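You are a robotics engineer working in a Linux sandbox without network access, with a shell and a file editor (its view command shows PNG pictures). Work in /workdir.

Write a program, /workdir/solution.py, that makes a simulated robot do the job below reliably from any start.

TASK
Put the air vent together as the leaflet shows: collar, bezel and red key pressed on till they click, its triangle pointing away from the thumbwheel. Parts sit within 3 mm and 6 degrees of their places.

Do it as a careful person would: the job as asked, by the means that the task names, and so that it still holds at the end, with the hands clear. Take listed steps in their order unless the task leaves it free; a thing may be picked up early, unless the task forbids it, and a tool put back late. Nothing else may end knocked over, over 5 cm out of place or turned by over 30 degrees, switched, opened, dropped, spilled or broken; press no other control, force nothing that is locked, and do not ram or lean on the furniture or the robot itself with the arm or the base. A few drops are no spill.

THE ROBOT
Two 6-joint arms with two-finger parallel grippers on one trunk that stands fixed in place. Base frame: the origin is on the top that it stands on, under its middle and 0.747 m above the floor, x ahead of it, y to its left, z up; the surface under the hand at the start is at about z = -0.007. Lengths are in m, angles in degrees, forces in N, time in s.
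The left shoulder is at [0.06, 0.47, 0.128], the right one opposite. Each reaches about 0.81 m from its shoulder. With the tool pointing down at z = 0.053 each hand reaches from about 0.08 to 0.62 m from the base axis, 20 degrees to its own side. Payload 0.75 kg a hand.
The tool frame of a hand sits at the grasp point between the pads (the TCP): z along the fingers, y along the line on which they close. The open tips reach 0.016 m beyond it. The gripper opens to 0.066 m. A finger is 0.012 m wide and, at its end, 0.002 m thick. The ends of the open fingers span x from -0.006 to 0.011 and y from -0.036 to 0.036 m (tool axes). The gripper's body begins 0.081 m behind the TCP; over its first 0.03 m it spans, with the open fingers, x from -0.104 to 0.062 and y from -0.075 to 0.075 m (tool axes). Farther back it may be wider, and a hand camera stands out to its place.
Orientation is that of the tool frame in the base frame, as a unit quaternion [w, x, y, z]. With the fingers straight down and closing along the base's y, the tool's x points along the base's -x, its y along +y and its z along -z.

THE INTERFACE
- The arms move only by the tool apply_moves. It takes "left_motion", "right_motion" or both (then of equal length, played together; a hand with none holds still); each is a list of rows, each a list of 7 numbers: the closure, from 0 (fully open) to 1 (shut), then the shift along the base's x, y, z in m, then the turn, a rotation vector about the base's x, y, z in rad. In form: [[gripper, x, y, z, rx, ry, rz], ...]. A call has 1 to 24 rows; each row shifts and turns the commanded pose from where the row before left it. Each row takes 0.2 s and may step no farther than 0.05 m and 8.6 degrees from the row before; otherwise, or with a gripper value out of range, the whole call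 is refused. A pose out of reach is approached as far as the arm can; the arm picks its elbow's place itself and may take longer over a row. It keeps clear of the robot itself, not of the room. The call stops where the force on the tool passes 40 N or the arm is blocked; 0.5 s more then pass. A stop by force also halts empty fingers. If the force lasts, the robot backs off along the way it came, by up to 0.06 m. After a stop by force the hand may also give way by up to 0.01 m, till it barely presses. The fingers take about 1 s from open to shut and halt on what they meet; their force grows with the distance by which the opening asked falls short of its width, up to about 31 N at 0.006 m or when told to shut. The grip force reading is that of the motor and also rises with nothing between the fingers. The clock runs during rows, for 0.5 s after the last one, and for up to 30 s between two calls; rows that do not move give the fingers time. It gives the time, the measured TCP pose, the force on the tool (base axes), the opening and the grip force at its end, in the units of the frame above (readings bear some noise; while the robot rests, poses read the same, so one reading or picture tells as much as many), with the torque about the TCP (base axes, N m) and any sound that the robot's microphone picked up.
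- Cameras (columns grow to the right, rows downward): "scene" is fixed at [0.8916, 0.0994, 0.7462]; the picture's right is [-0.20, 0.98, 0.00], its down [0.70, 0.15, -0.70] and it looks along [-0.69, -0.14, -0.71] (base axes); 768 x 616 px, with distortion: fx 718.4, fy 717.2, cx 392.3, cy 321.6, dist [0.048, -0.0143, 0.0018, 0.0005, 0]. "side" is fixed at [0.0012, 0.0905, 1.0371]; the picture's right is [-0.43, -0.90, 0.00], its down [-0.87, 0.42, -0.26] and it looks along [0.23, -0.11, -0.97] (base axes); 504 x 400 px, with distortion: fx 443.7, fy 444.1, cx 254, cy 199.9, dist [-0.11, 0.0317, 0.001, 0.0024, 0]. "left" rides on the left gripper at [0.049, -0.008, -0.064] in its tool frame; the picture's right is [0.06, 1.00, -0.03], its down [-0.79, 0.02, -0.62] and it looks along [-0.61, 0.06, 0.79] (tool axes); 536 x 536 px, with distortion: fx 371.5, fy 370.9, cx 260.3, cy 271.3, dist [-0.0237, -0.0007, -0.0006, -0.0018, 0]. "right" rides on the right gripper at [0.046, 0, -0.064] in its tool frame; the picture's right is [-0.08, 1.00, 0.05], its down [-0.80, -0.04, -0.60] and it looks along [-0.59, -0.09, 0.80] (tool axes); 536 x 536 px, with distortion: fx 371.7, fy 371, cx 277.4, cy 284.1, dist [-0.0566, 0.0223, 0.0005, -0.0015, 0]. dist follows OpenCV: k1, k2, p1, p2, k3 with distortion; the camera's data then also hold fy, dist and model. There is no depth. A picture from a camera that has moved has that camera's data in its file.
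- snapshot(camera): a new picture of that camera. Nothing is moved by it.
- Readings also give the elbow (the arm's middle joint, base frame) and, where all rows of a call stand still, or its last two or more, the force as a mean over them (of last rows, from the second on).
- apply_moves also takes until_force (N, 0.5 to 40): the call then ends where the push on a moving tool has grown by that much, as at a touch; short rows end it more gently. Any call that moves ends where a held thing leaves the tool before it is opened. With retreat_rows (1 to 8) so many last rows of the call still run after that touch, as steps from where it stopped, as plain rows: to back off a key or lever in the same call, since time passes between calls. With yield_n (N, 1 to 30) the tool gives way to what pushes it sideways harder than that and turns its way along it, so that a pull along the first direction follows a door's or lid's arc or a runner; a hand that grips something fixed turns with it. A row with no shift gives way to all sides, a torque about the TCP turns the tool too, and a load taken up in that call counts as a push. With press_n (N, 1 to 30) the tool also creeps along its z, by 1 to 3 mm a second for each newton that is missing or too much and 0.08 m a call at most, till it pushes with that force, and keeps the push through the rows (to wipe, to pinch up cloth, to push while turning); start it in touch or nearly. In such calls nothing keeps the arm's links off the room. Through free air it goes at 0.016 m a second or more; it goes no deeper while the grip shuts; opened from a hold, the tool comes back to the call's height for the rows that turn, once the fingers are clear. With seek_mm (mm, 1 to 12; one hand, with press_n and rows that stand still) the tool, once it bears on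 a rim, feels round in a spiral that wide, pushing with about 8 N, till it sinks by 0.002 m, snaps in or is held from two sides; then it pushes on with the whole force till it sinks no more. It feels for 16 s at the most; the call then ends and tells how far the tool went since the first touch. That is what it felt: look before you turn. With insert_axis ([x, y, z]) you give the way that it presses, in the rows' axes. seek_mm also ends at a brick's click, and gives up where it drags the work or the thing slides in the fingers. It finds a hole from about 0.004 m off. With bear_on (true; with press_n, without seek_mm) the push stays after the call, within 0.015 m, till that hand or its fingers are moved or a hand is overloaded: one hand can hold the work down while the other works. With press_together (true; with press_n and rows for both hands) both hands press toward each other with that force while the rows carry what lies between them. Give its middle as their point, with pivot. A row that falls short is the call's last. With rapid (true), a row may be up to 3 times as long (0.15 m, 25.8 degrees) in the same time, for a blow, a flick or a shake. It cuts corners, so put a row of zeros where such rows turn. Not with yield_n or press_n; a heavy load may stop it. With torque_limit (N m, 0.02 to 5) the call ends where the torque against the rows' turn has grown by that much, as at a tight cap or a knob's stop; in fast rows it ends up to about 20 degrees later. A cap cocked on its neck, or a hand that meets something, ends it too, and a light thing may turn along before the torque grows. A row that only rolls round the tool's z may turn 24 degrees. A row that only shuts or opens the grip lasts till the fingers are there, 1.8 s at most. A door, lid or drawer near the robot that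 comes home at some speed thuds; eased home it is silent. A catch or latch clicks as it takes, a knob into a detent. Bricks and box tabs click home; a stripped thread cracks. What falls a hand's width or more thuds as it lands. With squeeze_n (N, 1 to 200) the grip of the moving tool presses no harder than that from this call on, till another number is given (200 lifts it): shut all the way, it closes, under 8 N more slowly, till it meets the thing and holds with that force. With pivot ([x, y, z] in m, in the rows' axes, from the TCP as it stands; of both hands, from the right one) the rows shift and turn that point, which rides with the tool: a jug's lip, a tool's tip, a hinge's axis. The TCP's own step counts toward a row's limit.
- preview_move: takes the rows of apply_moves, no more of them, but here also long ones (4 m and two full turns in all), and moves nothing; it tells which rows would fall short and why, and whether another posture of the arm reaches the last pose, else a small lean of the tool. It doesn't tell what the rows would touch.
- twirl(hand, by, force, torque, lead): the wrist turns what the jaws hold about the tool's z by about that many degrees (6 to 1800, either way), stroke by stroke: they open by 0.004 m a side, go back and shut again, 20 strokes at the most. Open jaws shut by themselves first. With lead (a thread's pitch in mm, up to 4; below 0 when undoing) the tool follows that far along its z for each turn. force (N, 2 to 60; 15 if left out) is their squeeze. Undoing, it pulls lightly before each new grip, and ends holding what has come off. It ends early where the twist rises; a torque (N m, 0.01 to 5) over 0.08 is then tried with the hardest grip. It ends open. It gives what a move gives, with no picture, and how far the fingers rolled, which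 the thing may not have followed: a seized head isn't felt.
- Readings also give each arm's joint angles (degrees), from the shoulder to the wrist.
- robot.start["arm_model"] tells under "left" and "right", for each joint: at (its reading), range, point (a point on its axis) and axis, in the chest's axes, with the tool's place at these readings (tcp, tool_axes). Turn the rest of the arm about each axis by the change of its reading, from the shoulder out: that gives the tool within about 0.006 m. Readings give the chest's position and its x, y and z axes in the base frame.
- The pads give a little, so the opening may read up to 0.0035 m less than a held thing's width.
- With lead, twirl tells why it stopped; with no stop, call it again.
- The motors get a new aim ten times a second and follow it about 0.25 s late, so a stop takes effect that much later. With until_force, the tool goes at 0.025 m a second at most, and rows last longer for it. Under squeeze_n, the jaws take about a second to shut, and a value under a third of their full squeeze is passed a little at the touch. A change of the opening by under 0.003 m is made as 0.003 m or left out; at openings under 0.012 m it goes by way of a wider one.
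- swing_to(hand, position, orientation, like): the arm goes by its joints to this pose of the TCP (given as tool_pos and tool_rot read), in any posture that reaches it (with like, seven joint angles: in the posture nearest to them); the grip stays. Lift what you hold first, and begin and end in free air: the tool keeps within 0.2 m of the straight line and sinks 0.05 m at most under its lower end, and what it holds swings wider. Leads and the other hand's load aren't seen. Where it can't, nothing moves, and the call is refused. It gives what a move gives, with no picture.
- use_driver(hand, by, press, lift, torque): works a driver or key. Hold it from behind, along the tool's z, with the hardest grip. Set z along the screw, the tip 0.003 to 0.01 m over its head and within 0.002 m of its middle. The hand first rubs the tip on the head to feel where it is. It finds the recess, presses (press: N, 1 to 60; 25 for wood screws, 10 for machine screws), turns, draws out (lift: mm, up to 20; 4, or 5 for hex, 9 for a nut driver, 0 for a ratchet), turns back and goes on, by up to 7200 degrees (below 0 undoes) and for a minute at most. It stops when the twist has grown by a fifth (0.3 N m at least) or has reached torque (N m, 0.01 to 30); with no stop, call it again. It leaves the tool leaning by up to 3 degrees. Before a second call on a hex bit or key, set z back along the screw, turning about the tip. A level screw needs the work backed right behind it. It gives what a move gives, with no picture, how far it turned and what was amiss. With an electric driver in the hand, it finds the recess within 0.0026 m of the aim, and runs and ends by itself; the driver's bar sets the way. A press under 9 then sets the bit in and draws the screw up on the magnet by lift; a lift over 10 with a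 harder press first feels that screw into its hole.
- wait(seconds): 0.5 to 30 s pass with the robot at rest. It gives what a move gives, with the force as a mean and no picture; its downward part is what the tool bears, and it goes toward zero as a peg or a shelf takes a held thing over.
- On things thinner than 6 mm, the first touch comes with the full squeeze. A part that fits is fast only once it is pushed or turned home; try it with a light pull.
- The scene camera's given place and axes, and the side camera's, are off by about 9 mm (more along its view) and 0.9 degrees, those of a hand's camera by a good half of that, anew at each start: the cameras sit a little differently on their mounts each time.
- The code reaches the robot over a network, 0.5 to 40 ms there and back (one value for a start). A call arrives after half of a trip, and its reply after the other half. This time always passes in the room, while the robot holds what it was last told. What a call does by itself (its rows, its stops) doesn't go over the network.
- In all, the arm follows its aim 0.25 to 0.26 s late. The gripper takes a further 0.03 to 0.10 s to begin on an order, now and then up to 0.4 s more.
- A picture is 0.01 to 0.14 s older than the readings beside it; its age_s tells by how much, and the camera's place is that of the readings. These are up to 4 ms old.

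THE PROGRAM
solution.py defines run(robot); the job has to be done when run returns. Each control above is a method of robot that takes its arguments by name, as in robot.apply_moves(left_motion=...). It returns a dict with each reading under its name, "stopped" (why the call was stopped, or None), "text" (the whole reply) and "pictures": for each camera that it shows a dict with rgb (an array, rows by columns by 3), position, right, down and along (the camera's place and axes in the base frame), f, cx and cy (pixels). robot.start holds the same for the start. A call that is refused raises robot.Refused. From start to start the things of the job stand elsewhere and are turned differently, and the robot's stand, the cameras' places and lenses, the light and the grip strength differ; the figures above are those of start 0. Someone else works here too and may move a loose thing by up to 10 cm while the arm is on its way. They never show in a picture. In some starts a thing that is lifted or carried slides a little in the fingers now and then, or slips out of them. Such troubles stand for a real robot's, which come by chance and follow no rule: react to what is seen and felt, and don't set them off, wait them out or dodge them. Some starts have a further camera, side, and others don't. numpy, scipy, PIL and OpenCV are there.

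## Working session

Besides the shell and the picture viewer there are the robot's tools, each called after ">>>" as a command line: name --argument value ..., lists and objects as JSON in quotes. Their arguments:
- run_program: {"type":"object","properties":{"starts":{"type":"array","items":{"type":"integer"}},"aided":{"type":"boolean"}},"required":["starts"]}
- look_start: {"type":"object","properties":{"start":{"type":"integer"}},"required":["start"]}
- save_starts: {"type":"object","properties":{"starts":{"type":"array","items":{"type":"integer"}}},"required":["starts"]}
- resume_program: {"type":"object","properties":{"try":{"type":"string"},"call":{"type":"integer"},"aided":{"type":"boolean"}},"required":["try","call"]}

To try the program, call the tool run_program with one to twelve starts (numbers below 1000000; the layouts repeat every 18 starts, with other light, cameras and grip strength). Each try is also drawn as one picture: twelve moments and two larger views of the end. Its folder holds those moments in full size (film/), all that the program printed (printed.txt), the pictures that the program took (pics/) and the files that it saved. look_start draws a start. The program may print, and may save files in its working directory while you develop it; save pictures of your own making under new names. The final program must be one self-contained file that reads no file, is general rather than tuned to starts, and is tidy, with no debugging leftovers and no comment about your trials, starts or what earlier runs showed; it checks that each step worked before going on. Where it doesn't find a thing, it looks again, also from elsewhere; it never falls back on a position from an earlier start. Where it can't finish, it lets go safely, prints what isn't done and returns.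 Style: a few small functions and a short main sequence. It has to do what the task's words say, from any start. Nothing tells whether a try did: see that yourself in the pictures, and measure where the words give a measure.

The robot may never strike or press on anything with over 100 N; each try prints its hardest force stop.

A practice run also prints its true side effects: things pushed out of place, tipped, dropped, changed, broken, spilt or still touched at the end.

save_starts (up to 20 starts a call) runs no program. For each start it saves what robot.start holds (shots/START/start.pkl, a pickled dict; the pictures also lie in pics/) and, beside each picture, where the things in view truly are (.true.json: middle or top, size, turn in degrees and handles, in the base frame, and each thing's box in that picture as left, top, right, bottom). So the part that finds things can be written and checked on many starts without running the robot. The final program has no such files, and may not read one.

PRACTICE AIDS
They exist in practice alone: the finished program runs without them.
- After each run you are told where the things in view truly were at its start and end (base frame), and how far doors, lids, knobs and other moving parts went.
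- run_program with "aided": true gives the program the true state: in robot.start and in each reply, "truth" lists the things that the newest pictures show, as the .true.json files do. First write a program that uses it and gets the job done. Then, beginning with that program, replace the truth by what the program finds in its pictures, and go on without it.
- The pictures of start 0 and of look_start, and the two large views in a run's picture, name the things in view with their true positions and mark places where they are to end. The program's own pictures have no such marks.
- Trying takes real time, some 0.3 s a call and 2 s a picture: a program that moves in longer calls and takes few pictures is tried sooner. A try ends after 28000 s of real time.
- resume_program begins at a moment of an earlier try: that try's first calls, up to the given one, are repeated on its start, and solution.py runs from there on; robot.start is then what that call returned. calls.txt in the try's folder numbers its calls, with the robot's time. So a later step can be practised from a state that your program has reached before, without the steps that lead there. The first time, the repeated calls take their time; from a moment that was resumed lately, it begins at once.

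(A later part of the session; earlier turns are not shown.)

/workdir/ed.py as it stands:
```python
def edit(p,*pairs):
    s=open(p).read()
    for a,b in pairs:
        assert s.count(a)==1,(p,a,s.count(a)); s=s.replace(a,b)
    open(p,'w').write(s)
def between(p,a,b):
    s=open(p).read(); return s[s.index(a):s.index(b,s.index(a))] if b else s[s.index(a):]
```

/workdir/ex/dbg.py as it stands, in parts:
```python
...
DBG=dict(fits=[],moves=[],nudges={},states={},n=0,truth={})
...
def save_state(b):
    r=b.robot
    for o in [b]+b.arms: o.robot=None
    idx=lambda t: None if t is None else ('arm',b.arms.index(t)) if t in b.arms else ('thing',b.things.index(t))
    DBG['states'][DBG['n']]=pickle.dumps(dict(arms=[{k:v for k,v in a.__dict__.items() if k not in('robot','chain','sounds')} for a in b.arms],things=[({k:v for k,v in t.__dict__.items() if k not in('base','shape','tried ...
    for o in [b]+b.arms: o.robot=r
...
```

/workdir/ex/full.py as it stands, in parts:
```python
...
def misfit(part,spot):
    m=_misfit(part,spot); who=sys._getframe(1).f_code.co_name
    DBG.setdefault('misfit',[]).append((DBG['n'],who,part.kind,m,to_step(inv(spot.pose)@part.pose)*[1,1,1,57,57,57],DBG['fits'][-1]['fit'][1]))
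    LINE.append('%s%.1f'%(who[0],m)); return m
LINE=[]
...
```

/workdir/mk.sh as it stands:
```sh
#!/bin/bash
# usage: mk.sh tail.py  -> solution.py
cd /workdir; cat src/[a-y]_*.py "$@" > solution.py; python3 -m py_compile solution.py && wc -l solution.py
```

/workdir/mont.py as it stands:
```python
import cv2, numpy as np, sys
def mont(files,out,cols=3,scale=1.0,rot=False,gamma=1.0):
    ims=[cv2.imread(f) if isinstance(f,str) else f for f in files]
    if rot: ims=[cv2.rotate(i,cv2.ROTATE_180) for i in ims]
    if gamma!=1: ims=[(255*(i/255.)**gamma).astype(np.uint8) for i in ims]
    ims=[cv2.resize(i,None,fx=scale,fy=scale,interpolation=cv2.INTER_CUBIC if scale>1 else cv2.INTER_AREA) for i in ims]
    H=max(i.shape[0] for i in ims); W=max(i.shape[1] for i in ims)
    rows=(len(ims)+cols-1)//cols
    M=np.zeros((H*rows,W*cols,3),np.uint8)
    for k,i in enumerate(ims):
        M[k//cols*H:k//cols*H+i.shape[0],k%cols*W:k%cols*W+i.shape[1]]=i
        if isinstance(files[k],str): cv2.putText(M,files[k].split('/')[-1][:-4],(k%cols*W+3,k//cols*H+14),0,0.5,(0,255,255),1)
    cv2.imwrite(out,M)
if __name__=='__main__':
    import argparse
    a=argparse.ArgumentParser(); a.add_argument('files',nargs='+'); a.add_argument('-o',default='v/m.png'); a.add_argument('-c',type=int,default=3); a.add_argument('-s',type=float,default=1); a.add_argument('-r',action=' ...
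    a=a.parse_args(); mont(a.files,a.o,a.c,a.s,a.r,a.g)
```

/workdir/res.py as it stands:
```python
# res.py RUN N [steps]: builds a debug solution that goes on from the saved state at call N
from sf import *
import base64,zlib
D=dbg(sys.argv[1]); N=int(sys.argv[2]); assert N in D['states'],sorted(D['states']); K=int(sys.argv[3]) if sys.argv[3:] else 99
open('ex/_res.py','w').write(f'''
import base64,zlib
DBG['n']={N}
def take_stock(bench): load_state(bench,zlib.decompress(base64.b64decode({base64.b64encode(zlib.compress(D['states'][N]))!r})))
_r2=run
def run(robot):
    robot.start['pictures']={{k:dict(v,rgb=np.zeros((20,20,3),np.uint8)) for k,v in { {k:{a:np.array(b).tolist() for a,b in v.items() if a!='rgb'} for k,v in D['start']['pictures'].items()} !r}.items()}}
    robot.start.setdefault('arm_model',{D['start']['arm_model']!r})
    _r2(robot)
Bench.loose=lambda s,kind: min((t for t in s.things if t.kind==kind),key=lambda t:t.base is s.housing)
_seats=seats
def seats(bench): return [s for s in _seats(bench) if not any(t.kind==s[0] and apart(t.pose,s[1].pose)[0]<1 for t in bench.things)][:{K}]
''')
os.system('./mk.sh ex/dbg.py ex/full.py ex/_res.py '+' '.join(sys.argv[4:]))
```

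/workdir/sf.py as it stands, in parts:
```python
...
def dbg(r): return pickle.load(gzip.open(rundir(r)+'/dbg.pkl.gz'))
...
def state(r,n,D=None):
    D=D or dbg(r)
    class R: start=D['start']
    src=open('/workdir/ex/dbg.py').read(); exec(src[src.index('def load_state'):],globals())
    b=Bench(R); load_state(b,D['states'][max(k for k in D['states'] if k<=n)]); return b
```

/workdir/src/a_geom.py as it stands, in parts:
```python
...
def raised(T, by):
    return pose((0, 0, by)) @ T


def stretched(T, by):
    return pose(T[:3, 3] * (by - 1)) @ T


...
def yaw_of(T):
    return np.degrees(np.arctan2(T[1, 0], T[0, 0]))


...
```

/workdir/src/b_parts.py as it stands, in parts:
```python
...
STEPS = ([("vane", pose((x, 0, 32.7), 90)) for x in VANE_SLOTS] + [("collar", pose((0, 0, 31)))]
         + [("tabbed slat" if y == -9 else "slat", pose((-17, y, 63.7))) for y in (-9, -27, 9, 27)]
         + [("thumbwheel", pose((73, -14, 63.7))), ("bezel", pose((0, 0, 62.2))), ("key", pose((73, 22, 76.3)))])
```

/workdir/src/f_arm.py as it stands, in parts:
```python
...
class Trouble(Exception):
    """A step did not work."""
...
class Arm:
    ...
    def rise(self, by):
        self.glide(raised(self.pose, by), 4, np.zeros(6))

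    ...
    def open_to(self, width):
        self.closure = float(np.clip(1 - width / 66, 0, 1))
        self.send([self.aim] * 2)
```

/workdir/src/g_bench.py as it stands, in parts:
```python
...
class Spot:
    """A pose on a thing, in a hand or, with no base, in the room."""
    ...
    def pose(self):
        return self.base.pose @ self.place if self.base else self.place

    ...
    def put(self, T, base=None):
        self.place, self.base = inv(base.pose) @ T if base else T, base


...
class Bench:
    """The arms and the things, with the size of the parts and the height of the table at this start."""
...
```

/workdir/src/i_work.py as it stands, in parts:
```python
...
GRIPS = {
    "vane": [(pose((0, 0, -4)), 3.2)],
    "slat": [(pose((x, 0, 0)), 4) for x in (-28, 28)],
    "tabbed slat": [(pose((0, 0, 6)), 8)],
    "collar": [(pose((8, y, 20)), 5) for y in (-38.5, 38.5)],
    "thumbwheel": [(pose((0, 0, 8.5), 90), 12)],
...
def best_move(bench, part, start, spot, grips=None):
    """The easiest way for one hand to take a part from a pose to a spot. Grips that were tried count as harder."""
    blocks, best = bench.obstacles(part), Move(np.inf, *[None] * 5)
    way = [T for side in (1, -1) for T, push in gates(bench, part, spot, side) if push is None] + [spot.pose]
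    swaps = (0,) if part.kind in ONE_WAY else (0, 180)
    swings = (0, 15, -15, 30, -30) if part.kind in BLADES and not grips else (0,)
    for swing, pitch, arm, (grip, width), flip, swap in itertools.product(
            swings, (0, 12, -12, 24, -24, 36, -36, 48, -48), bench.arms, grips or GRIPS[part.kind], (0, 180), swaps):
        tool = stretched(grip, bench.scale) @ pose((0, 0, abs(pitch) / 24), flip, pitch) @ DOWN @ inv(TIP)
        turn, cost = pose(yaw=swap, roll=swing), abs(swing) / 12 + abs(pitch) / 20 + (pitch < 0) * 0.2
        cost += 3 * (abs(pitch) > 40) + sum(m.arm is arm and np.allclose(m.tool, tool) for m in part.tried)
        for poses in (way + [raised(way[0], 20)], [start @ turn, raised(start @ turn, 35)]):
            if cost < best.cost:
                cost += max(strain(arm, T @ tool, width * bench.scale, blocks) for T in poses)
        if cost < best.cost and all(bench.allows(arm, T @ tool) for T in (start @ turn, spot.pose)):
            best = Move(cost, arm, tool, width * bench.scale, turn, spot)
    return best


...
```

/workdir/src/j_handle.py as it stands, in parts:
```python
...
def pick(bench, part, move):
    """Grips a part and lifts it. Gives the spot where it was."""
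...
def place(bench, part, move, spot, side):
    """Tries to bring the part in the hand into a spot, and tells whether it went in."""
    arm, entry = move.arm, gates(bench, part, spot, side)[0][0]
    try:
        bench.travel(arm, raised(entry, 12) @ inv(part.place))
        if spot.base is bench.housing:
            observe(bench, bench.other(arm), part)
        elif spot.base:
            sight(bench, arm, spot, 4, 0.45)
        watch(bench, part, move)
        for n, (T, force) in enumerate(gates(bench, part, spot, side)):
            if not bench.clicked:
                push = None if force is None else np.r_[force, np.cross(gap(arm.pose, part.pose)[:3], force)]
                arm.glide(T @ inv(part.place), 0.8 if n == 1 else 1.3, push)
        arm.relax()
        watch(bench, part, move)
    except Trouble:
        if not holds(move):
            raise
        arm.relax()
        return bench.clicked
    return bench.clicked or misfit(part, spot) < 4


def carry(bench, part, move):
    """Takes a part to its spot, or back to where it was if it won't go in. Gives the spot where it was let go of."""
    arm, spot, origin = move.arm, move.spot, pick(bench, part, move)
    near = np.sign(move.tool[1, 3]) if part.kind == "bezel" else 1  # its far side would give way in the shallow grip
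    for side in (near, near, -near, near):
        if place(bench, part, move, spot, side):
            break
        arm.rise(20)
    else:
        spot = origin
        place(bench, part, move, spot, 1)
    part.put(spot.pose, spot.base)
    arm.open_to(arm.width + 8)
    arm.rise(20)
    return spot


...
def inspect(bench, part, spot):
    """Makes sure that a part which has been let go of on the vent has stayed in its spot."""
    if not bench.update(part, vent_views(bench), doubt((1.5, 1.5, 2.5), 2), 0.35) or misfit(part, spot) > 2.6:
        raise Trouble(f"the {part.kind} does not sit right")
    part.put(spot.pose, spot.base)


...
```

>>> resume_program --try "025_start333" --call 696 --aided true

```text
start 333: the program ran to its end; ended at 1596 s after 881 calls; force stops 0; side effects: none; picture: runs/038_start333/film.png
truly, at the start (base frame, m): short vane middle [0.076, 0.285, 0.017], turned -171.0 degrees; short vane middle [0.081, 0.253, 0.017], turned -171.0 degrees; short vane middle [0.085, 0.222, 0.017], turned -171.0 degrees; short vane middle [0.09, 0.19, 0.017], turned -171.0 degrees; short vane middle [0.095, 0.158, 0.017], turned -171.0 degrees; long slat middle [0.078, -0.262, 0.017], turned 100.0 degrees; tabbed slat middle [0.107, -0.257, 0.02], turned 100.0 degrees; long slat middle [0.167, -0.246, 0.017], turned 100.0 degrees; long slat middle [0.137, -0.251, 0.017], turned 100.0 degrees; thumbwheel middle [0.324, 0.013, 0.012], turned 154.0 degrees; vent collar middle [0.232, 0.225, 0.013], turned -78.0 degrees; vent bezel middle [0.346, -0.27, 0.005], turned -97.0 degrees; hazard key middle [0.318, 0.129, 0.002], turned 151.0 degrees; wheel stand middle [0.391, -0.09, 0.011], turned -113.0 degrees; leaflet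 middle [0.521, 0.025, 0.128], turned -82.0 degrees; vent housing middle [0.195, -0.024, 0.022], turned -82.0 degrees
truly, at the end (base frame, m): short vane middle [0.186, 0.044, 0.033], turned -171.0 degrees; short vane middle [0.19, 0.018, 0.033], turned 9.0 degrees; short vane middle [0.193, -0.007, 0.033], turned -172.0 degrees; short vane middle [0.197, -0.033, 0.033], turned -172.0 degrees; short vane middle [0.201, -0.059, 0.033], turned -172.0 degrees; long slat middle [0.219, -0.004, 0.064], turned -82.0 degrees; tabbed slat middle [0.183, -0.01, 0.067], turned 98.0 degrees; long slat middle [0.201, -0.007, 0.064], turned 98.0 degrees; long slat middle [0.166, -0.012, 0.064], turned 98.0 degrees; thumbwheel middle [0.191, -0.098, 0.067], turned 98.0 degrees; vent collar middle [0.195, -0.024, 0.053], turned -82.0 degrees; vent bezel middle [0.354, -0.281, 0.005], turned -96.0 degrees; hazard key middle [0.318, 0.129, 0.002], turned 151.0 degrees; slat stand middle [0.121, -0.254, 0.009], turned -80.0 degrees; detailing brush middle [0.453, 0.428, 0.007], turned -58.0 degrees; vane stand middle [0.085, 0.222, 0.009], turned 9.0 degrees
E- 696 r 0.9 p2.4 [-0.6  0.4  0.8  0.3  0.9  0.5]
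A- 764 r 0.9 p1.6 [-0.2  0.4  0.4 -0.1  0.8  0.4]
E+ 832 r 1.0 p1.7 [ 0.2 -0.2  1.2 -0.3  0.2 -0. ]
E- 902 r 1.0 p1.1 [ 0.4  0.6 -0.4  0.4  0.8  0.1]
A- 982 r 0.9 p11.4 [2.  1.  2.9 2.7 4.2 0. ]
E+ 1051 r 1.0 p9.0 [-1.8  0.9  4.8 -2.8 -1.4  0.4]
E- 1130 r 1.0 p10.0 [-0.2  0.2  4.7  5.7  0.8  0.5]
A- 1206 r 0.9 p3.3 [0.2 0.4 2.2 1.5 0.  0.5]
E+ 1281 r 1.0 p1.9 [ 0.3 -0.5  1.3 -0.4  0.2 -0. ]
E- 1350 r 1.0 p0.9 [-0.4  0.7 -0.5  0.   0.9  0.1]
E+ 1422 r 1.0 p2.6 [-0.5 -0.8  1.5 -0.6  0.4  0.1]
A+ 1492 r 1.0 p1.4 [ 0.9 -0.7  1.  -0.5  0.  -0.1]
Stopped: done. Not done: bezel.
1577 1180 s 197 MB
```

```bash
cd /workdir && ./mk.sh && cat > t_bz.py <<'E'
from sf import *
import dev
seen={}
Bench.allows=lambda *a: True
G=list(GRIPS['bezel'])
for d in sorted(glob.glob('runs/0[123]*'))[::-1]:
    r=os.path.basename(d); L=int(r.split('start')[1])%18
    if int(r[:3])<19 or int(r[:3]) in(32,36,37,38) or seen.get(L,0)>1 or not os.path.exists(d+'/dbg.pkl.gz'): continue
    try: D=dbg(r); b=state(r,min(D['states']),D)
    except Exception: continue
    part=[t for t in b.things if t.kind=='bezel'][0]
    if part.base: continue
    seen[L]=seen.get(L,0)+1
    seat=Spot(stretched(STEPS[-2][1],b.scale),b.housing); out=[]
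    P0=part.pose
    for turn in (0,90,180,270):
      for g in G:
        GRIPS['bezel']=[g]; m=best_move(b,part,P0@pose(yaw=turn),seat); out.append('%s%4.1f'%(m.arm.side[0] if m.arm else '-',m.cost))
      out.append('|')
    print('%2d'%L,r,P0[:2,3].round(),'%4.0f'%yaw_of(P0),*out)
E
python3 t_bz.py | sort -n
```

```text
1411 solution.py
 0 020_start324 [ 440. -254.]  -95 r 0.6 r 0.0 | r 0.7 r 0.8 | r 0.6 r 0.0 | r 0.6 r 0.0 |
 0 027_start342 [ 441. -254.]  -95 r 0.5 r 0.0 | r 0.7 r 0.8 | r 0.5 r 0.0 | r 0.5 r 0.0 |
 1 025_start325 [ 450. -264.] -177 r 0.6 r 1.8 | r 1.0 r 1.7 | r 1.9 r 2.8 | r 0.5 r 2.2 |
 1 031_start343 [ 450. -264.] -177 r 0.4 r 1.6 | r 0.9 r 1.5 | r 1.7 r 2.6 | r 0.3 r 2.1 |
 2 020_start326 [ 404. -312.]   94 r 0.0 r 1.4 | r 0.0 r 0.0 | r 0.9 r 0.0 | r 1.0 r 1.8 |
 2 027_start344 [ 404. -312.]   94 r 0.0 r 1.1 | r 0.0 r 0.0 | r 0.8 r 0.0 | r 1.0 r 1.8 |
 3 035_start399 [ 378. -308.]  -77 r 0.6 r 0.0 | r 0.6 r 0.9 | r 0.6 r 0.0 | r 0.8 r 0.0 |
 3 035_start417 [ 378. -309.]  -77 r 0.7 r 0.0 | r 0.6 r 0.9 | r 0.6 r 0.0 | r 0.8 r 0.0 |
 4 022_start328 [ 375. -295.]   -0 r 0.5 r 1.1 | r 0.0 r 0.0 | r 0.0 r 0.0 | r 0.0 r 0.0 |
 4 024_start346 [ 375. -295.]    0 r 0.5 r 1.2 | r 0.0 r 0.0 | r 0.0 r 0.0 | r 0.0 r 0.0 |
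 5 024_start347 [ 374. -308.]  -81 r 0.0 r 0.0 | r 1.1 r 1.9 | r 0.0 r 0.0 | r 0.0 r 0.0 |
 5 025_start329 [ 374. -307.]  -81 r 0.0 r 0.0 | r 1.1 r 1.9 | r 0.0 r 0.0 | r 0.0 r 0.0 |
 6 022_start330 [ 402. -294.] -105 r 0.0 r 0.0 | r 0.0 r 0.3 | r 0.0 r 0.0 | r 0.0 r 0.0 |
 6 025_start330 [ 402. -294.] -105 r 0.0 r 0.0 | r 0.0 r 0.3 | r 0.0 r 0.0 | r 0.0 r 0.0 |
 7 022_start331 [ 550. -215.]    4 - inf r 1.5 | r 0.9 r 3.1 | r 0.8 r 0.8 | r 1.4 r 0.0 |
 8 025_start332 [ 421. -418.]  159 r 0.0 r 0.0 | r 0.0 r 0.0 | r 0.4 r 1.2 | r 0.0 r 0.0 |
 9 019_start315 [ 342. -272.]  -97 r 0.1 r 0.0 | r 0.1 r 0.3 | r 0.0 r 0.1 | r 0.0 r 0.0 |
 9 025_start333 [ 341. -273.]  -97 r 0.1 r 0.0 | r 0.2 r 0.3 | r 0.0 r 0.2 | r 0.0 r 0.1 |
10 019_start316 [ 485. -364.]  165 r 0.0 r 3.0 | r 0.8 r 0.8 | r 3.6 r 1.1 | r 0.6 r 0.3 |
10 027_start334 [ 484. -363.]  166 r 0.0 r 2.7 | r 0.8 r 0.8 | r 3.9 r 1.1 | r 0.6 r 0.4 |
11 019_start317 [ 425. -252.]  -99 r 0.0 r 0.0 | r 0.0 r 0.4 | r 0.0 r 0.0 | r 0.0 r 0.0 |
11 031_start335 [ 425. -250.]  -99 r 0.0 r 0.0 | r 0.0 r 0.4 | r 0.0 r 0.0 | r 0.0 r 0.0 |
12 019_start318 [ 413. -376.]  170 r 0.0 r 0.0 | r 0.0 r 0.0 | r 0.3 r 0.9 | r 0.0 r 0.0 |
12 031_start336 [ 412. -378.]  169 r 0.0 r 0.0 | r 0.0 r 0.0 | r 0.3 r 0.9 | r 0.0 r 0.0 |
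13 019_start319 [ 485. -351.]  158 r 0.0 r 1.9 | r 0.2 r 0.0 | r 4.0 r 0.5 | r 0.1 r 0.3 |
13 031_start337 [ 486. -352.]  158 r 0.2 r 2.2 | r 0.4 r 0.2 | r 3.5 r 0.7 | r 0.3 r 0.5 |
14 019_start320 [ 394. -288.]   -9 r 0.0 r 0.6 | r 0.0 r 0.0 | r 0.0 r 0.0 | r 0.0 r 0.0 |
14 031_start338 [ 395. -289.]   -9 r 0.0 r 0.6 | r 0.0 r 0.0 | r 0.0 r 0.0 | r 0.0 r 0.0 |
15 021_start321 [ 409. -258.]  -79 r 1.3 r 0.0 | r 1.0 r 1.7 | r 0.0 r 1.3 | r 0.0 r 0.0 |
15 031_start339 [ 408. -256.]  -79 r 1.2 r 0.0 | r 1.0 r 1.7 | r 0.0 r 2.3 | r 0.0 r 0.0 |
16 020_start322 [ 428. -260.]  103 r 0.0 r 0.0 | r 0.0 r 0.0 | r 0.0 r 0.0 | r 0.2 r 0.8 |
16 031_start340 [ 429. -259.]  103 r 0.0 r 0.0 | r 0.0 r 0.0 | r 0.0 r 0.0 | r 0.2 r 0.8 |
17 027_start395 [ 378. -282.]  -95 r 0.0 r 0.0 | r 0.1 r 0.6 | r 0.0 r 0.0 | r 0.0 r 0.0 |
17 030_start395 [ 378. -282.]  -95 r 0.9 r 0.9 | r 1.0 r 1.6 | r 0.9 r 0.9 | r 0.9 r 0.9 |
```

```bash
cd /workdir && cat > ex/hook2.py <<'E'

def install(bench,part,seat):
    for side in (-1,1)*7:
        part.tried.clear(); bench.sounds.clear(); LINE.clear(); n=DBG['n']; save_state(bench)
        move=best_move(bench,part,part.pose,seat); arm=move.arm
        origin=pick(bench,part,move)
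        place(bench,part,move,seat,side)
        if LINE and 3.6<DBG['misfit'][-1][3]<6.2 and not bench.clicked:
            LINE.append(str(DBG['misfit'][-1][4])); part.put(seat.pose,seat.base); arm.open_to(arm.width+8); arm.rise(20)
            try: inspect(bench,part,seat)
            except Trouble: pass
            pick(bench,part,move)
        print(side,n,arm.side[0],'%.1f'%move.cost,*LINE,DBG['misfit'][-1][4] if LINE else '',*bench.sounds)
        if bench.clicked: break
        arm.rise(20); place(bench,part,move,origin,1); part.put(origin.pose,origin.base); arm.open_to(arm.width+8); arm.rise(20)
    raise Trouble('done')
E
python3 res.py 020_start324 331 1 ex/hook2.py
```

```text
1519 solution.py
```

>>> resume_program --try "020_start324" --call 331 --aided true

```text
start 324: the program ran to its end; ended at 844 s after 483 calls; force stops 0; side effects: none; picture: runs/039_start324/film.png
truly, at the start (base frame, m): short vane middle [0.292, 0.276, 0.014], turned 177.0 degrees; short vane middle [0.29, 0.244, 0.014], turned 177.0 degrees; short vane middle [0.288, 0.212, 0.014], turned 177.0 degrees; short vane middle [0.286, 0.18, 0.014], turned 177.0 degrees; short vane middle [0.284, 0.147, 0.014], turned 177.0 degrees; long slat middle [0.204, -0.237, 0.014], turned 77.0 degrees; tabbed slat middle [0.234, -0.244, 0.017], turned -103.0 degrees; long slat middle [0.175, -0.23, 0.014], turned 77.0 degrees; long slat middle [0.263, -0.251, 0.014], turned -103.0 degrees; thumbwheel middle [0.161, -0.095, 0.01], turned -39.0 degrees; vent collar middle [0.435, 0.183, 0.011], turned -102.0 degrees; vent bezel middle [0.432, -0.256, 0.002], turned -95.0 degrees; hazard key middle [0.49, -0.087, -0.001], turned 54.0 degrees; vent housing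 middle [0.297, -0.002, 0.019], turned -90.0 degrees; vane stand middle [0.288, 0.212, 0.007], turned -3.0 degrees; wheel stand middle [0.437, -0.008, 0.009], turned -134.0 degrees
truly, at the end (base frame, m): short vane middle [0.295, -0.037, 0.03], turned 0.0 degrees; short vane middle [0.295, -0.011, 0.03], turned 0.0 degrees; short vane middle [0.296, 0.016, 0.03], turned 0.0 degrees; short vane middle [0.296, 0.041, 0.03], turned 0.0 degrees; short vane middle [0.296, 0.068, 0.03], turned -1.0 degrees; long slat middle [0.204, -0.237, 0.014], turned 77.0 degrees; tabbed slat middle [0.234, -0.244, 0.017], turned -103.0 degrees; long slat middle [0.175, -0.23, 0.014], turned 77.0 degrees; long slat middle [0.263, -0.251, 0.014], turned -103.0 degrees; thumbwheel middle [0.161, -0.095, 0.01], turned -39.0 degrees; vent collar middle [0.462, 0.248, 0.011], turned -106.0 degrees; vent bezel middle [0.432, -0.256, 0.002], turned -95.0 degrees; hazard key middle [0.49, -0.087, -0.001], turned 54.0 degrees; vane stand middle [0.289, 0.212, 0.007], turned -3.0 degrees; slat stand middle [0.219, -0.24, 0.007], turned -103.0 degrees; vent housing middle [0.296, -0.002, 0.019], turned -90.0 degrees
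-1 331 l 0.8 p1.5 [-0.4  0.5  1.3  0.1  0.1 -0.1]
1 397 l 0.8 p3.2 [ 0.4 -0.6  1.8  0.4 -0.7 -0.1]
-1 471 l 0.8 p12.0 [ 0.1  1.6  6.7  1.8  2.6 -1.2]
1 541 l 0.8 p3.8 [-0.  -0.9  2.   0.6  0.9 -0.2] i0.6 [-0.2 -0.1  0.3 -0.   0.2  0.1]
-1 646 l 0.8 p1.7 [-0.1  0.6  1.   0.8 -0.1 -0.1]
1 720 l 0.8 p1.8 [ 0.8 -0.3  1.   0.4 -0.3 -0.2]
Stopped: the collar is not where it was. Not done: collar.
814 550 s 166 MB
```

```bash
cd /workdir && python3 - <<'E'
from ed import edit
edit("src/i_work.py",('''        for poses in (way + [raised(way[0], 20)], [start @ turn, raised(start @ turn, 35)]):
''','''        cost += 2.5 * (part.kind == "bezel" and grip[1, 3] < 0)  # it jams more easily when held on the wheel's side
        for poses in (way + [raised(way[0], 20)], [start @ turn, raised(start @ turn, 35)]):
'''))
edit("src/j_handle.py",('''    near = np.sign(move.tool[1, 3]) if part.kind == "bezel" else 1  # its far side would give way in the shallow grip
    for side in (near, near, -near, near):
''','''    # The bezel slides in its shallow grip, so its held side goes first, and it is gripped anew sooner.
    for side in (np.sign(move.tool[1, 3]), 1) if part.kind == "bezel" else (1, 1, -1, 1):
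'''),('''    return bench.clicked or misfit(part, spot) < 4
''','''    return bench.clicked or misfit(part, spot) < (5 if part.kind in ("collar", "bezel") else 4)
'''))
E
./mk.sh ex/dbg.py ex/full.py; awk 'length>120' src/*.py
```

```text
1492 solution.py
```

>>> run_program --starts '[417,330,333,331,357,375]' --aided true

```text
start 417: the program ran to its end; ended at 971 s after 864 calls; force stops 0; side effects: none; picture: runs/040_start417/film.png
truly, at the start (base frame, m): short vane middle [0.044, 0.276, 0.017], turned -124.0 degrees; short vane middle [0.072, 0.257, 0.017], turned -124.0 degrees; short vane middle [0.101, 0.238, 0.017], turned -124.0 degrees; short vane middle [0.129, 0.219, 0.017], turned -124.0 degrees; short vane middle [0.157, 0.2, 0.017], turned -123.0 degrees; long slat middle [0.169, -0.242, 0.017], turned 118.0 degrees; tabbed slat middle [0.197, -0.227, 0.02], turned 118.0 degrees; long slat middle [0.141, -0.257, 0.017], turned 118.0 degrees; long slat middle [0.226, -0.212, 0.017], turned 117.0 degrees; thumbwheel middle [0.355, -0.105, 0.012], turned 81.0 degrees; vent collar middle [0.352, 0.306, 0.013], turned 98.0 degrees; vent bezel middle [0.381, -0.303, 0.004], turned -76.0 degrees; hazard key middle [0.44, -0.099, 0.001], turned -14.0 degrees; vent housing middle [0.264, 0.018, 0.022], turned -80.0 degrees; wheel stand middle [0.406, 0.015, 0.009], turned -40.0 degrees; slat stand middle [0.183, -0.235, 0.009], turned -62.0 degrees
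truly, at the end (base frame, m): short vane middle [0.25, 0.09, 0.034], turned 10.0 degrees; short vane middle [0.255, 0.063, 0.034], turned 10.0 degrees; short vane middle [0.261, 0.036, 0.034], turned -170.0 degrees; short vane middle [0.266, 0.008, 0.034], turned -170.0 degrees; short vane middle [0.27, -0.019, 0.034], turned -170.0 degrees; long slat middle [0.269, 0.037, 0.067], turned -80.0 degrees; tabbed slat middle [0.251, 0.033, 0.07], turned -80.0 degrees; long slat middle [0.232, 0.03, 0.067], turned -80.0 degrees; long slat middle [0.289, 0.04, 0.067], turned -80.0 degrees; thumbwheel middle [0.263, -0.061, 0.07], turned -80.0 degrees; vent collar middle [0.263, 0.018, 0.055], turned -80.0 degrees; vent bezel middle [0.263, 0.018, 0.079], turned -80.0 degrees; hazard key middle [0.301, -0.054, 0.091], turned -80.0 degrees; slat stand middle [0.183, -0.233, 0.009], turned -63.0 degrees; vane stand middle [0.101, 0.237, 0.009], turned 55.0 degrees; detailing brush middle [0.521, 0.448, 0.004], turned -66.0 degrees
vane 55 L:0.0 p1.4 i0.4
vane 106 L:0.0 p0.7 i0.2
vane 152 L:0.0 p2.0 i0.4
vane 198 L:0.6 p4.1 p0.4 i0.3
vane 275 L:0.6 p1.7 i0.4
collar 324 L:0.0 p4.4 i0.3 F10 snap
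tabbed slat 414 R:1.1 p2.1 i1.1
slat 474 R:0.4 p2.3 i0.7
slat 531 R:0.9 p1.2 i0.5
slat 591 R:1.0 p1.3 i0.8
thumbwheel 648 R:0.0 p0.5 i0.7
bezel 701 R:1.0 p2.2 i0.3 F12 snap
key 784 R:0.2 p0.5 i0.8 F14 snap
864 1481 s 259 MB

start 330: the program ran to its end; ended at 1094 s after 964 calls; force stops 0; side effects: none; picture: runs/040_start330/film.png
truly, at the start (base frame, m): short vane middle [0.315, 0.244, 0.011], turned 178.0 degrees; short vane middle [0.313, 0.212, 0.011], turned 178.0 degrees; short vane middle [0.312, 0.181, 0.011], turned 178.0 degrees; short vane middle [0.311, 0.149, 0.011], turned 178.0 degrees; short vane middle [0.31, 0.117, 0.011], turned 178.0 degrees; long slat middle [0.278, -0.373, 0.011], turned -95.0 degrees; tabbed slat middle [0.189, -0.365, 0.014], turned 85.0 degrees; long slat middle [0.248, -0.37, 0.011], turned 85.0 degrees; long slat middle [0.219, -0.368, 0.011], turned -95.0 degrees; thumbwheel middle [0.444, -0.048, 0.007], turned -70.0 degrees; vent collar middle [0.456, 0.175, 0.008], turned -78.0 degrees; vent bezel middle [0.404, -0.296, 0.0], turned -106.0 degrees; hazard key middle [0.082, 0.121, -0.003], turned -32.0 degrees; vent housing middle [0.3, -0.069, 0.016], turned -92.0 degrees; vane stand middle [0.312, 0.181, 0.004], turned -2.0 degrees; wheel stand middle [0.419, -0.11, 0.004], turned -104.0 degrees
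truly, at the end (base frame, m): short vane middle [0.299, -0.103, 0.027], turned 177.0 degrees; short vane middle [0.3, -0.078, 0.027], turned -3.0 degrees; short vane middle [0.301, -0.052, 0.027], turned -3.0 degrees; short vane middle [0.302, -0.026, 0.027], turned -2.0 degrees; short vane middle [0.303, -0.001, 0.027], turned -2.0 degrees; long slat middle [0.326, -0.053, 0.058], turned 88.0 degrees; tabbed slat middle [0.291, -0.052, 0.061], turned -92.0 degrees; long slat middle [0.274, -0.052, 0.058], turned 88.0 degrees; long slat middle [0.309, -0.052, 0.058], turned 88.0 degrees; thumbwheel middle [0.283, -0.14, 0.061], turned -92.0 degrees; vent collar middle [0.299, -0.069, 0.047], turned -92.0 degrees; vent bezel middle [0.299, -0.069, 0.069], turned -92.0 degrees; hazard key middle [0.318, -0.142, 0.08], turned -93.0 degrees; slat stand middle [0.234, -0.367, 0.004], turned -95.0 degrees; vane stand middle [0.312, 0.183, 0.004], turned -2.0 degrees; vent housing middle [0.299, -0.069, 0.016], turned -93.0 degrees
vane 55 L:2.0 p0.9 i0.7 R:0.0 p1.3 i0.7
vane 144 L:2.0 p1.1 i0.5 R:0.0 p0.9 i1.0
vane 238 L:1.9 p1.2 i0.8
vane 292 L:0.4 p2.5 i0.7
vane 349 L:0.0 p1.1 i0.4
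the collar is not where it was; looking again
collar 402 L:1.4 !407 L:1.8 p1.4 i0.4 F10 snap
tabbed slat 518 R:1.6 p0.8 i0.7
slat 581 R:0.4 p1.3 i0.8
slat 637 R:1.1 p0.8 i0.7
slat 694 R:0.4 p1.1 i0.5
thumbwheel 750 R:0.8 p1.2 i0.7
bezel 805 R:0.9 p0.9 i0.3 F10 snap
key 887 R:2.1 p1.1 i0.3 F11 snap
964 1556 s 258 MB

start 333: the program ran to its end; ended at 1115 s after 958 calls; force stops 0; side effects: none; picture: runs/040_start333/film.png
truly, at the start (base frame, m): short vane middle [0.076, 0.285, 0.017], turned -171.0 degrees; short vane middle [0.081, 0.253, 0.017], turned -171.0 degrees; short vane middle [0.085, 0.222, 0.017], turned -171.0 degrees; short vane middle [0.09, 0.19, 0.017], turned -171.0 degrees; short vane middle [0.095, 0.158, 0.017], turned -171.0 degrees; long slat middle [0.078, -0.262, 0.017], turned 100.0 degrees; tabbed slat middle [0.107, -0.257, 0.02], turned 100.0 degrees; long slat middle [0.167, -0.246, 0.017], turned 100.0 degrees; long slat middle [0.137, -0.251, 0.017], turned 100.0 degrees; thumbwheel middle [0.324, 0.013, 0.012], turned 154.0 degrees; vent collar middle [0.232, 0.225, 0.013], turned -78.0 degrees; vent bezel middle [0.346, -0.27, 0.005], turned -97.0 degrees; hazard key middle [0.318, 0.129, 0.002], turned 151.0 degrees; wheel stand middle [0.391, -0.09, 0.011], turned -113.0 degrees; leaflet middle [0.521, 0.025, 0.128], turned -82.0 degrees; vent housing middle [0.195, -0.024, 0.022], turned -82.0 degrees
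truly, at the end (base frame, m): long slat middle [0.201, -0.006, 0.064], turned 98.0 degrees; tabbed slat middle [0.184, -0.009, 0.067], turned 98.0 degrees; long slat middle [0.22, -0.004, 0.064], turned 98.0 degrees; long slat middle [0.166, -0.011, 0.064], turned 98.0 degrees; thumbwheel middle [0.192, -0.099, 0.067], turned 98.0 degrees; vent collar middle [0.195, -0.024, 0.053], turned -82.0 degrees; vent bezel middle [0.195, -0.024, 0.075], turned -82.0 degrees; hazard key middle [0.227, -0.094, 0.086], turned -81.0 degrees; slat stand middle [0.121, -0.254, 0.009], turned -80.0 degrees; detailing brush middle [0.453, 0.428, 0.007], turned -58.0 degrees; vane stand middle [0.085, 0.224, 0.009], turned 9.0 degrees; cleaner bottle middle [0.586, -0.502, 0.091], turned -37.0 degrees; wheel stand middle [0.391, -0.09, 0.011], turned -113.0 degrees; vent housing middle [0.195, -0.024, 0.022], turned -82.0 degrees
vane 88 L:1.7 p1.1 i0.8
vane 135 L:0.6 p0.8 i0.7
vane 184 L:0.0 p1.4 i0.7
vane 231 L:0.0 p0.5 i0.6
vane 277 L:0.0 p0.9 i0.4
collar 324 L:0.2 p1.7 i1.2 F10 snap
tabbed slat 404 R:0.2 p1.0 i0.8
slat 463 R:0.4 p4.5 p1.0 i0.6
slat 554 R:0.7 p3.1 i0.3
slat 609 R:0.4 p3.3 i0.7
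thumbwheel 661 R:0.4 p1.3 i1.3
bezel 707 R:0.9 p3.3 i0.6 F12 snap
the key is not where it was; looking again
key 792 L:3.0 p0.6 R:0.6 !842 L:3.8 p1.8 i1.6 F13 snap
958 1658 s 264 MB

start 331: the program ran to its end; ended at 1013 s after 918 calls; force stops 0; side effects: none; picture: runs/040_start331/film.png
truly, at the start (base frame, m): short vane middle [0.252, -0.205, 0.015], turned -167.0 degrees; short vane middle [0.259, -0.235, 0.015], turned -167.0 degrees; short vane middle [0.266, -0.266, 0.015], turned -167.0 degrees; short vane middle [0.273, -0.297, 0.015], turned -167.0 degrees; short vane middle [0.281, -0.327, 0.015], turned -167.0 degrees; long slat middle [0.08, 0.291, 0.015], turned 152.0 degrees; tabbed slat middle [0.052, 0.239, 0.018], turned 152.0 degrees; long slat middle [0.038, 0.213, 0.015], turned 152.0 degrees; long slat middle [0.066, 0.265, 0.015], turned 152.0 degrees; thumbwheel middle [0.153, 0.07, 0.01], turned -124.0 degrees; vent collar middle [0.339, 0.235, 0.011], turned -66.0 degrees; vent bezel middle [0.552, -0.217, 0.003], turned 4.0 degrees; hazard key middle [0.091, 0.025, 0.0], turned -72.0 degrees; wheel stand middle [0.417, 0.033, 0.007], turned -55.0 degrees; vent housing middle [0.241, 0.033, 0.019], turned -79.0 degrees; leaflet middle [0.571, 0.103, 0.126], turned -79.0 degrees
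truly, at the end (base frame, m): short vane middle [0.248, -0.001, 0.031], turned -168.0 degrees; short vane middle [0.243, 0.025, 0.031], turned -169.0 degrees; short vane middle [0.238, 0.049, 0.031], turned 11.0 degrees; short vane middle [0.233, 0.075, 0.031], turned 11.0 degrees; short vane middle [0.227, 0.099, 0.031], turned 11.0 degrees; long slat middle [0.247, 0.051, 0.061], turned 101.0 degrees; tabbed slat middle [0.229, 0.047, 0.064], turned -79.0 degrees; long slat middle [0.264, 0.054, 0.061], turned -79.0 degrees; long slat middle [0.212, 0.044, 0.061], turned 101.0 degrees; thumbwheel middle [0.242, -0.04, 0.064], turned 101.0 degrees; vent collar middle [0.241, 0.033, 0.05], turned -79.0 degrees; vent bezel middle [0.241, 0.033, 0.072], turned -79.0 degrees; hazard key middle [0.276, -0.033, 0.084], turned -78.0 degrees; vane stand middle [0.267, -0.267, 0.007], turned 14.0 degrees; slat stand middle [0.059, 0.252, 0.007], turned -28.0 degrees; cleaner bottle middle [0.661, -0.404, 0.099], turned -59.0 degrees
vane 55 R:4.4 p2.3 i0.3
vane 106 R:1.8 p0.8 i0.7
vane 162 R:0.4 p3.2 i0.6
vane 218 R:0.0 p1.9 i1.0
vane 265 R:0.0 p2.0 i0.8
collar 313 L:0.0 p1.5 i0.3 F7 snap
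tabbed slat 391 L:0.0 p0.9 i0.6
slat 449 L:0.6 p0.8 i0.4
slat 500 L:0.6 p1.3 i0.6
slat 554 L:0.4 p0.7 i0.5
thumbwheel 606 R:1.6 p1.0 i0.6
bezel 659 R:4.7 p1.0 i0.5 F14 snap
key 751 R:5.8 p2.1 snap
918 1546 s 251 MB

start 357: the program ran to its end; ended at 1029 s after 948 calls; force stops 0; side effects: none; picture: runs/040_start357/film.png
truly, at the start (base frame, m): short vane middle [0.047, 0.269, 0.017], turned -168.0 degrees; short vane middle [0.054, 0.237, 0.017], turned -168.0 degrees; short vane middle [0.061, 0.204, 0.017], turned -168.0 degrees; short vane middle [0.068, 0.172, 0.017], turned -168.0 degrees; short vane middle [0.075, 0.139, 0.017], turned -168.0 degrees; long slat middle [0.201, -0.32, 0.017], turned 102.0 degrees; tabbed slat middle [0.231, -0.314, 0.02], turned 102.0 degrees; long slat middle [0.17, -0.327, 0.017], turned 102.0 degrees; long slat middle [0.262, -0.307, 0.017], turned 102.0 degrees; thumbwheel middle [0.378, 0.022, 0.012], turned 114.0 degrees; vent collar middle [0.325, 0.272, 0.013], turned -19.0 degrees; vent bezel middle [0.41, -0.255, 0.004], turned -79.0 degrees; hazard key middle [0.142, -0.212, 0.001], turned -78.0 degrees; vent housing middle [0.211, -0.066, 0.021], turned -79.0 degrees; slat stand middle [0.216, -0.317, 0.009], turned -78.0 degrees; wheel stand middle [0.345, -0.056, 0.009], turned -75.0 degrees
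truly, at the end (base frame, m): short vane middle [0.218, -0.101, 0.033], turned 11.0 degrees; short vane middle [0.213, -0.074, 0.033], turned 11.0 degrees; short vane middle [0.208, -0.048, 0.033], turned 11.0 degrees; short vane middle [0.203, -0.022, 0.033], turned 11.0 degrees; short vane middle [0.197, 0.005, 0.033], turned 11.0 degrees; long slat middle [0.18, -0.054, 0.066], turned 101.0 degrees; tabbed slat middle [0.198, -0.051, 0.069], turned 101.0 degrees; long slat middle [0.235, -0.043, 0.066], turned -79.0 degrees; long slat middle [0.217, -0.047, 0.066], turned 101.0 degrees; thumbwheel middle [0.211, -0.142, 0.069], turned 102.0 degrees; vent collar middle [0.211, -0.066, 0.054], turned -79.0 degrees; vent bezel middle [0.211, -0.066, 0.077], turned -79.0 degrees; hazard key middle [0.248, -0.136, 0.089], turned -79.0 degrees; slat stand middle [0.216, -0.316, 0.009], turned -79.0 degrees; vent housing middle [0.211, -0.066, 0.021], turned -79.0 degrees; detailing brush middle [0.512, 0.437, 0.005], turned -96.0 degrees
vane 54 L:3.2 p2.9 i0.6 R:0.0 p1.8 i0.7
vane 154 L:1.8 p5.1 p1.1 i1.1
vane 232 L:0.1 p1.1 i0.9
vane 283 L:0.0 p0.8 i0.9
vane 336 L:0.0 p0.7 i1.0
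collar 388 L:1.1 p2.2 i0.6 F11 snap
tabbed slat 467 R:0.0 p1.4 i0.7
slat 523 R:0.5 p1.6 i0.5
slat 579 R:0.0 p1.0 i0.5
slat 631 R:1.1 p1.6 i0.9
thumbwheel 684 R:1.1 p4.8 p6.3 p2.3 i0.8
bezel 785 R:2.4 p2.8 i0.5 F12 snap
key 873 R:1.6 p0.7 i0.7 F13 snap
948 1606 s 256 MB

start 375: the program ran to its end; ended at 1089 s after 1037 calls; force stops 0; side effects: none; picture: runs/040_start375/film.png
truly, at the start (base frame, m): short vane middle [0.047, 0.269, 0.017], turned -168.0 degrees; short vane middle [0.054, 0.237, 0.017], turned -168.0 degrees; short vane middle [0.061, 0.204, 0.017], turned -168.0 degrees; short vane middle [0.068, 0.172, 0.017], turned -168.0 degrees; short vane middle [0.075, 0.139, 0.017], turned -168.0 degrees; long slat middle [0.201, -0.32, 0.017], turned 102.0 degrees; tabbed slat middle [0.231, -0.314, 0.02], turned 102.0 degrees; long slat middle [0.17, -0.327, 0.017], turned 102.0 degrees; long slat middle [0.262, -0.307, 0.017], turned 102.0 degrees; thumbwheel middle [0.378, 0.022, 0.012], turned 114.0 degrees; vent collar middle [0.325, 0.272, 0.013], turned -19.0 degrees; vent bezel middle [0.41, -0.255, 0.004], turned -79.0 degrees; hazard key middle [0.142, -0.212, 0.001], turned -78.0 degrees; wheel stand middle [0.345, -0.056, 0.009], turned -75.0 degrees; vent housing middle [0.211, -0.066, 0.021], turned -79.0 degrees; leaflet middle [0.539, -0.022, 0.127], turned -79.0 degrees
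truly, at the end (base frame, m): short vane middle [0.196, 0.004, 0.033], turned 11.0 degrees; short vane middle [0.201, -0.022, 0.033], turned -169.0 degrees; short vane middle [0.206, -0.049, 0.033], turned -169.0 degrees; short vane middle [0.212, -0.075, 0.033], turned -169.0 degrees; short vane middle [0.217, -0.102, 0.033], turned 11.0 degrees; long slat middle [0.179, -0.054, 0.066], turned 101.0 degrees; tabbed slat middle [0.198, -0.051, 0.069], turned -79.0 degrees; long slat middle [0.235, -0.043, 0.066], turned -79.0 degrees; long slat middle [0.216, -0.047, 0.066], turned -79.0 degrees; thumbwheel middle [0.21, -0.142, 0.069], turned 101.0 degrees; vent collar middle [0.211, -0.066, 0.054], turned -79.0 degrees; vent bezel middle [0.211, -0.066, 0.077], turned -79.0 degrees; hazard key middle [0.248, -0.136, 0.09], turned -79.0 degrees; slat stand middle [0.216, -0.317, 0.009], turned -79.0 degrees; vent housing middle [0.211, -0.066, 0.021], turned -79.0 degrees; detailing brush middle [0.512, 0.437, 0.005], turned -96.0 degrees
vane 53 R:1.8 p1.4 i0.9
vane 111 L:1.8 p1.3 i0.8
vane 162 L:0.1 p1.1 i1.0
vane 210 L:0.0 p2.0 i0.8
vane 260 L:1.2 p1.4 i0.8
collar 313 L:1.1 p1.3 i0.6 F6 snap
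tabbed slat 397 R:0.0 p1.1 i0.6
slat 456 R:0.4 p2.6 i0.9
slat 510 R:0.0 p13.4 p3.7 i0.4
slat 600 R:1.1 p1.8 i0.9
thumbwheel 659 R:1.2 p1.2 i0.4
bezel 717 R:2.4 p10.9 p5.2 p2.3 R:2.8 p6.1 p4.4 i0.6 F6 snap
key 962 R:1.7 p0.5 i0.8 F5 snap
1037 1742 s 258 MB
```

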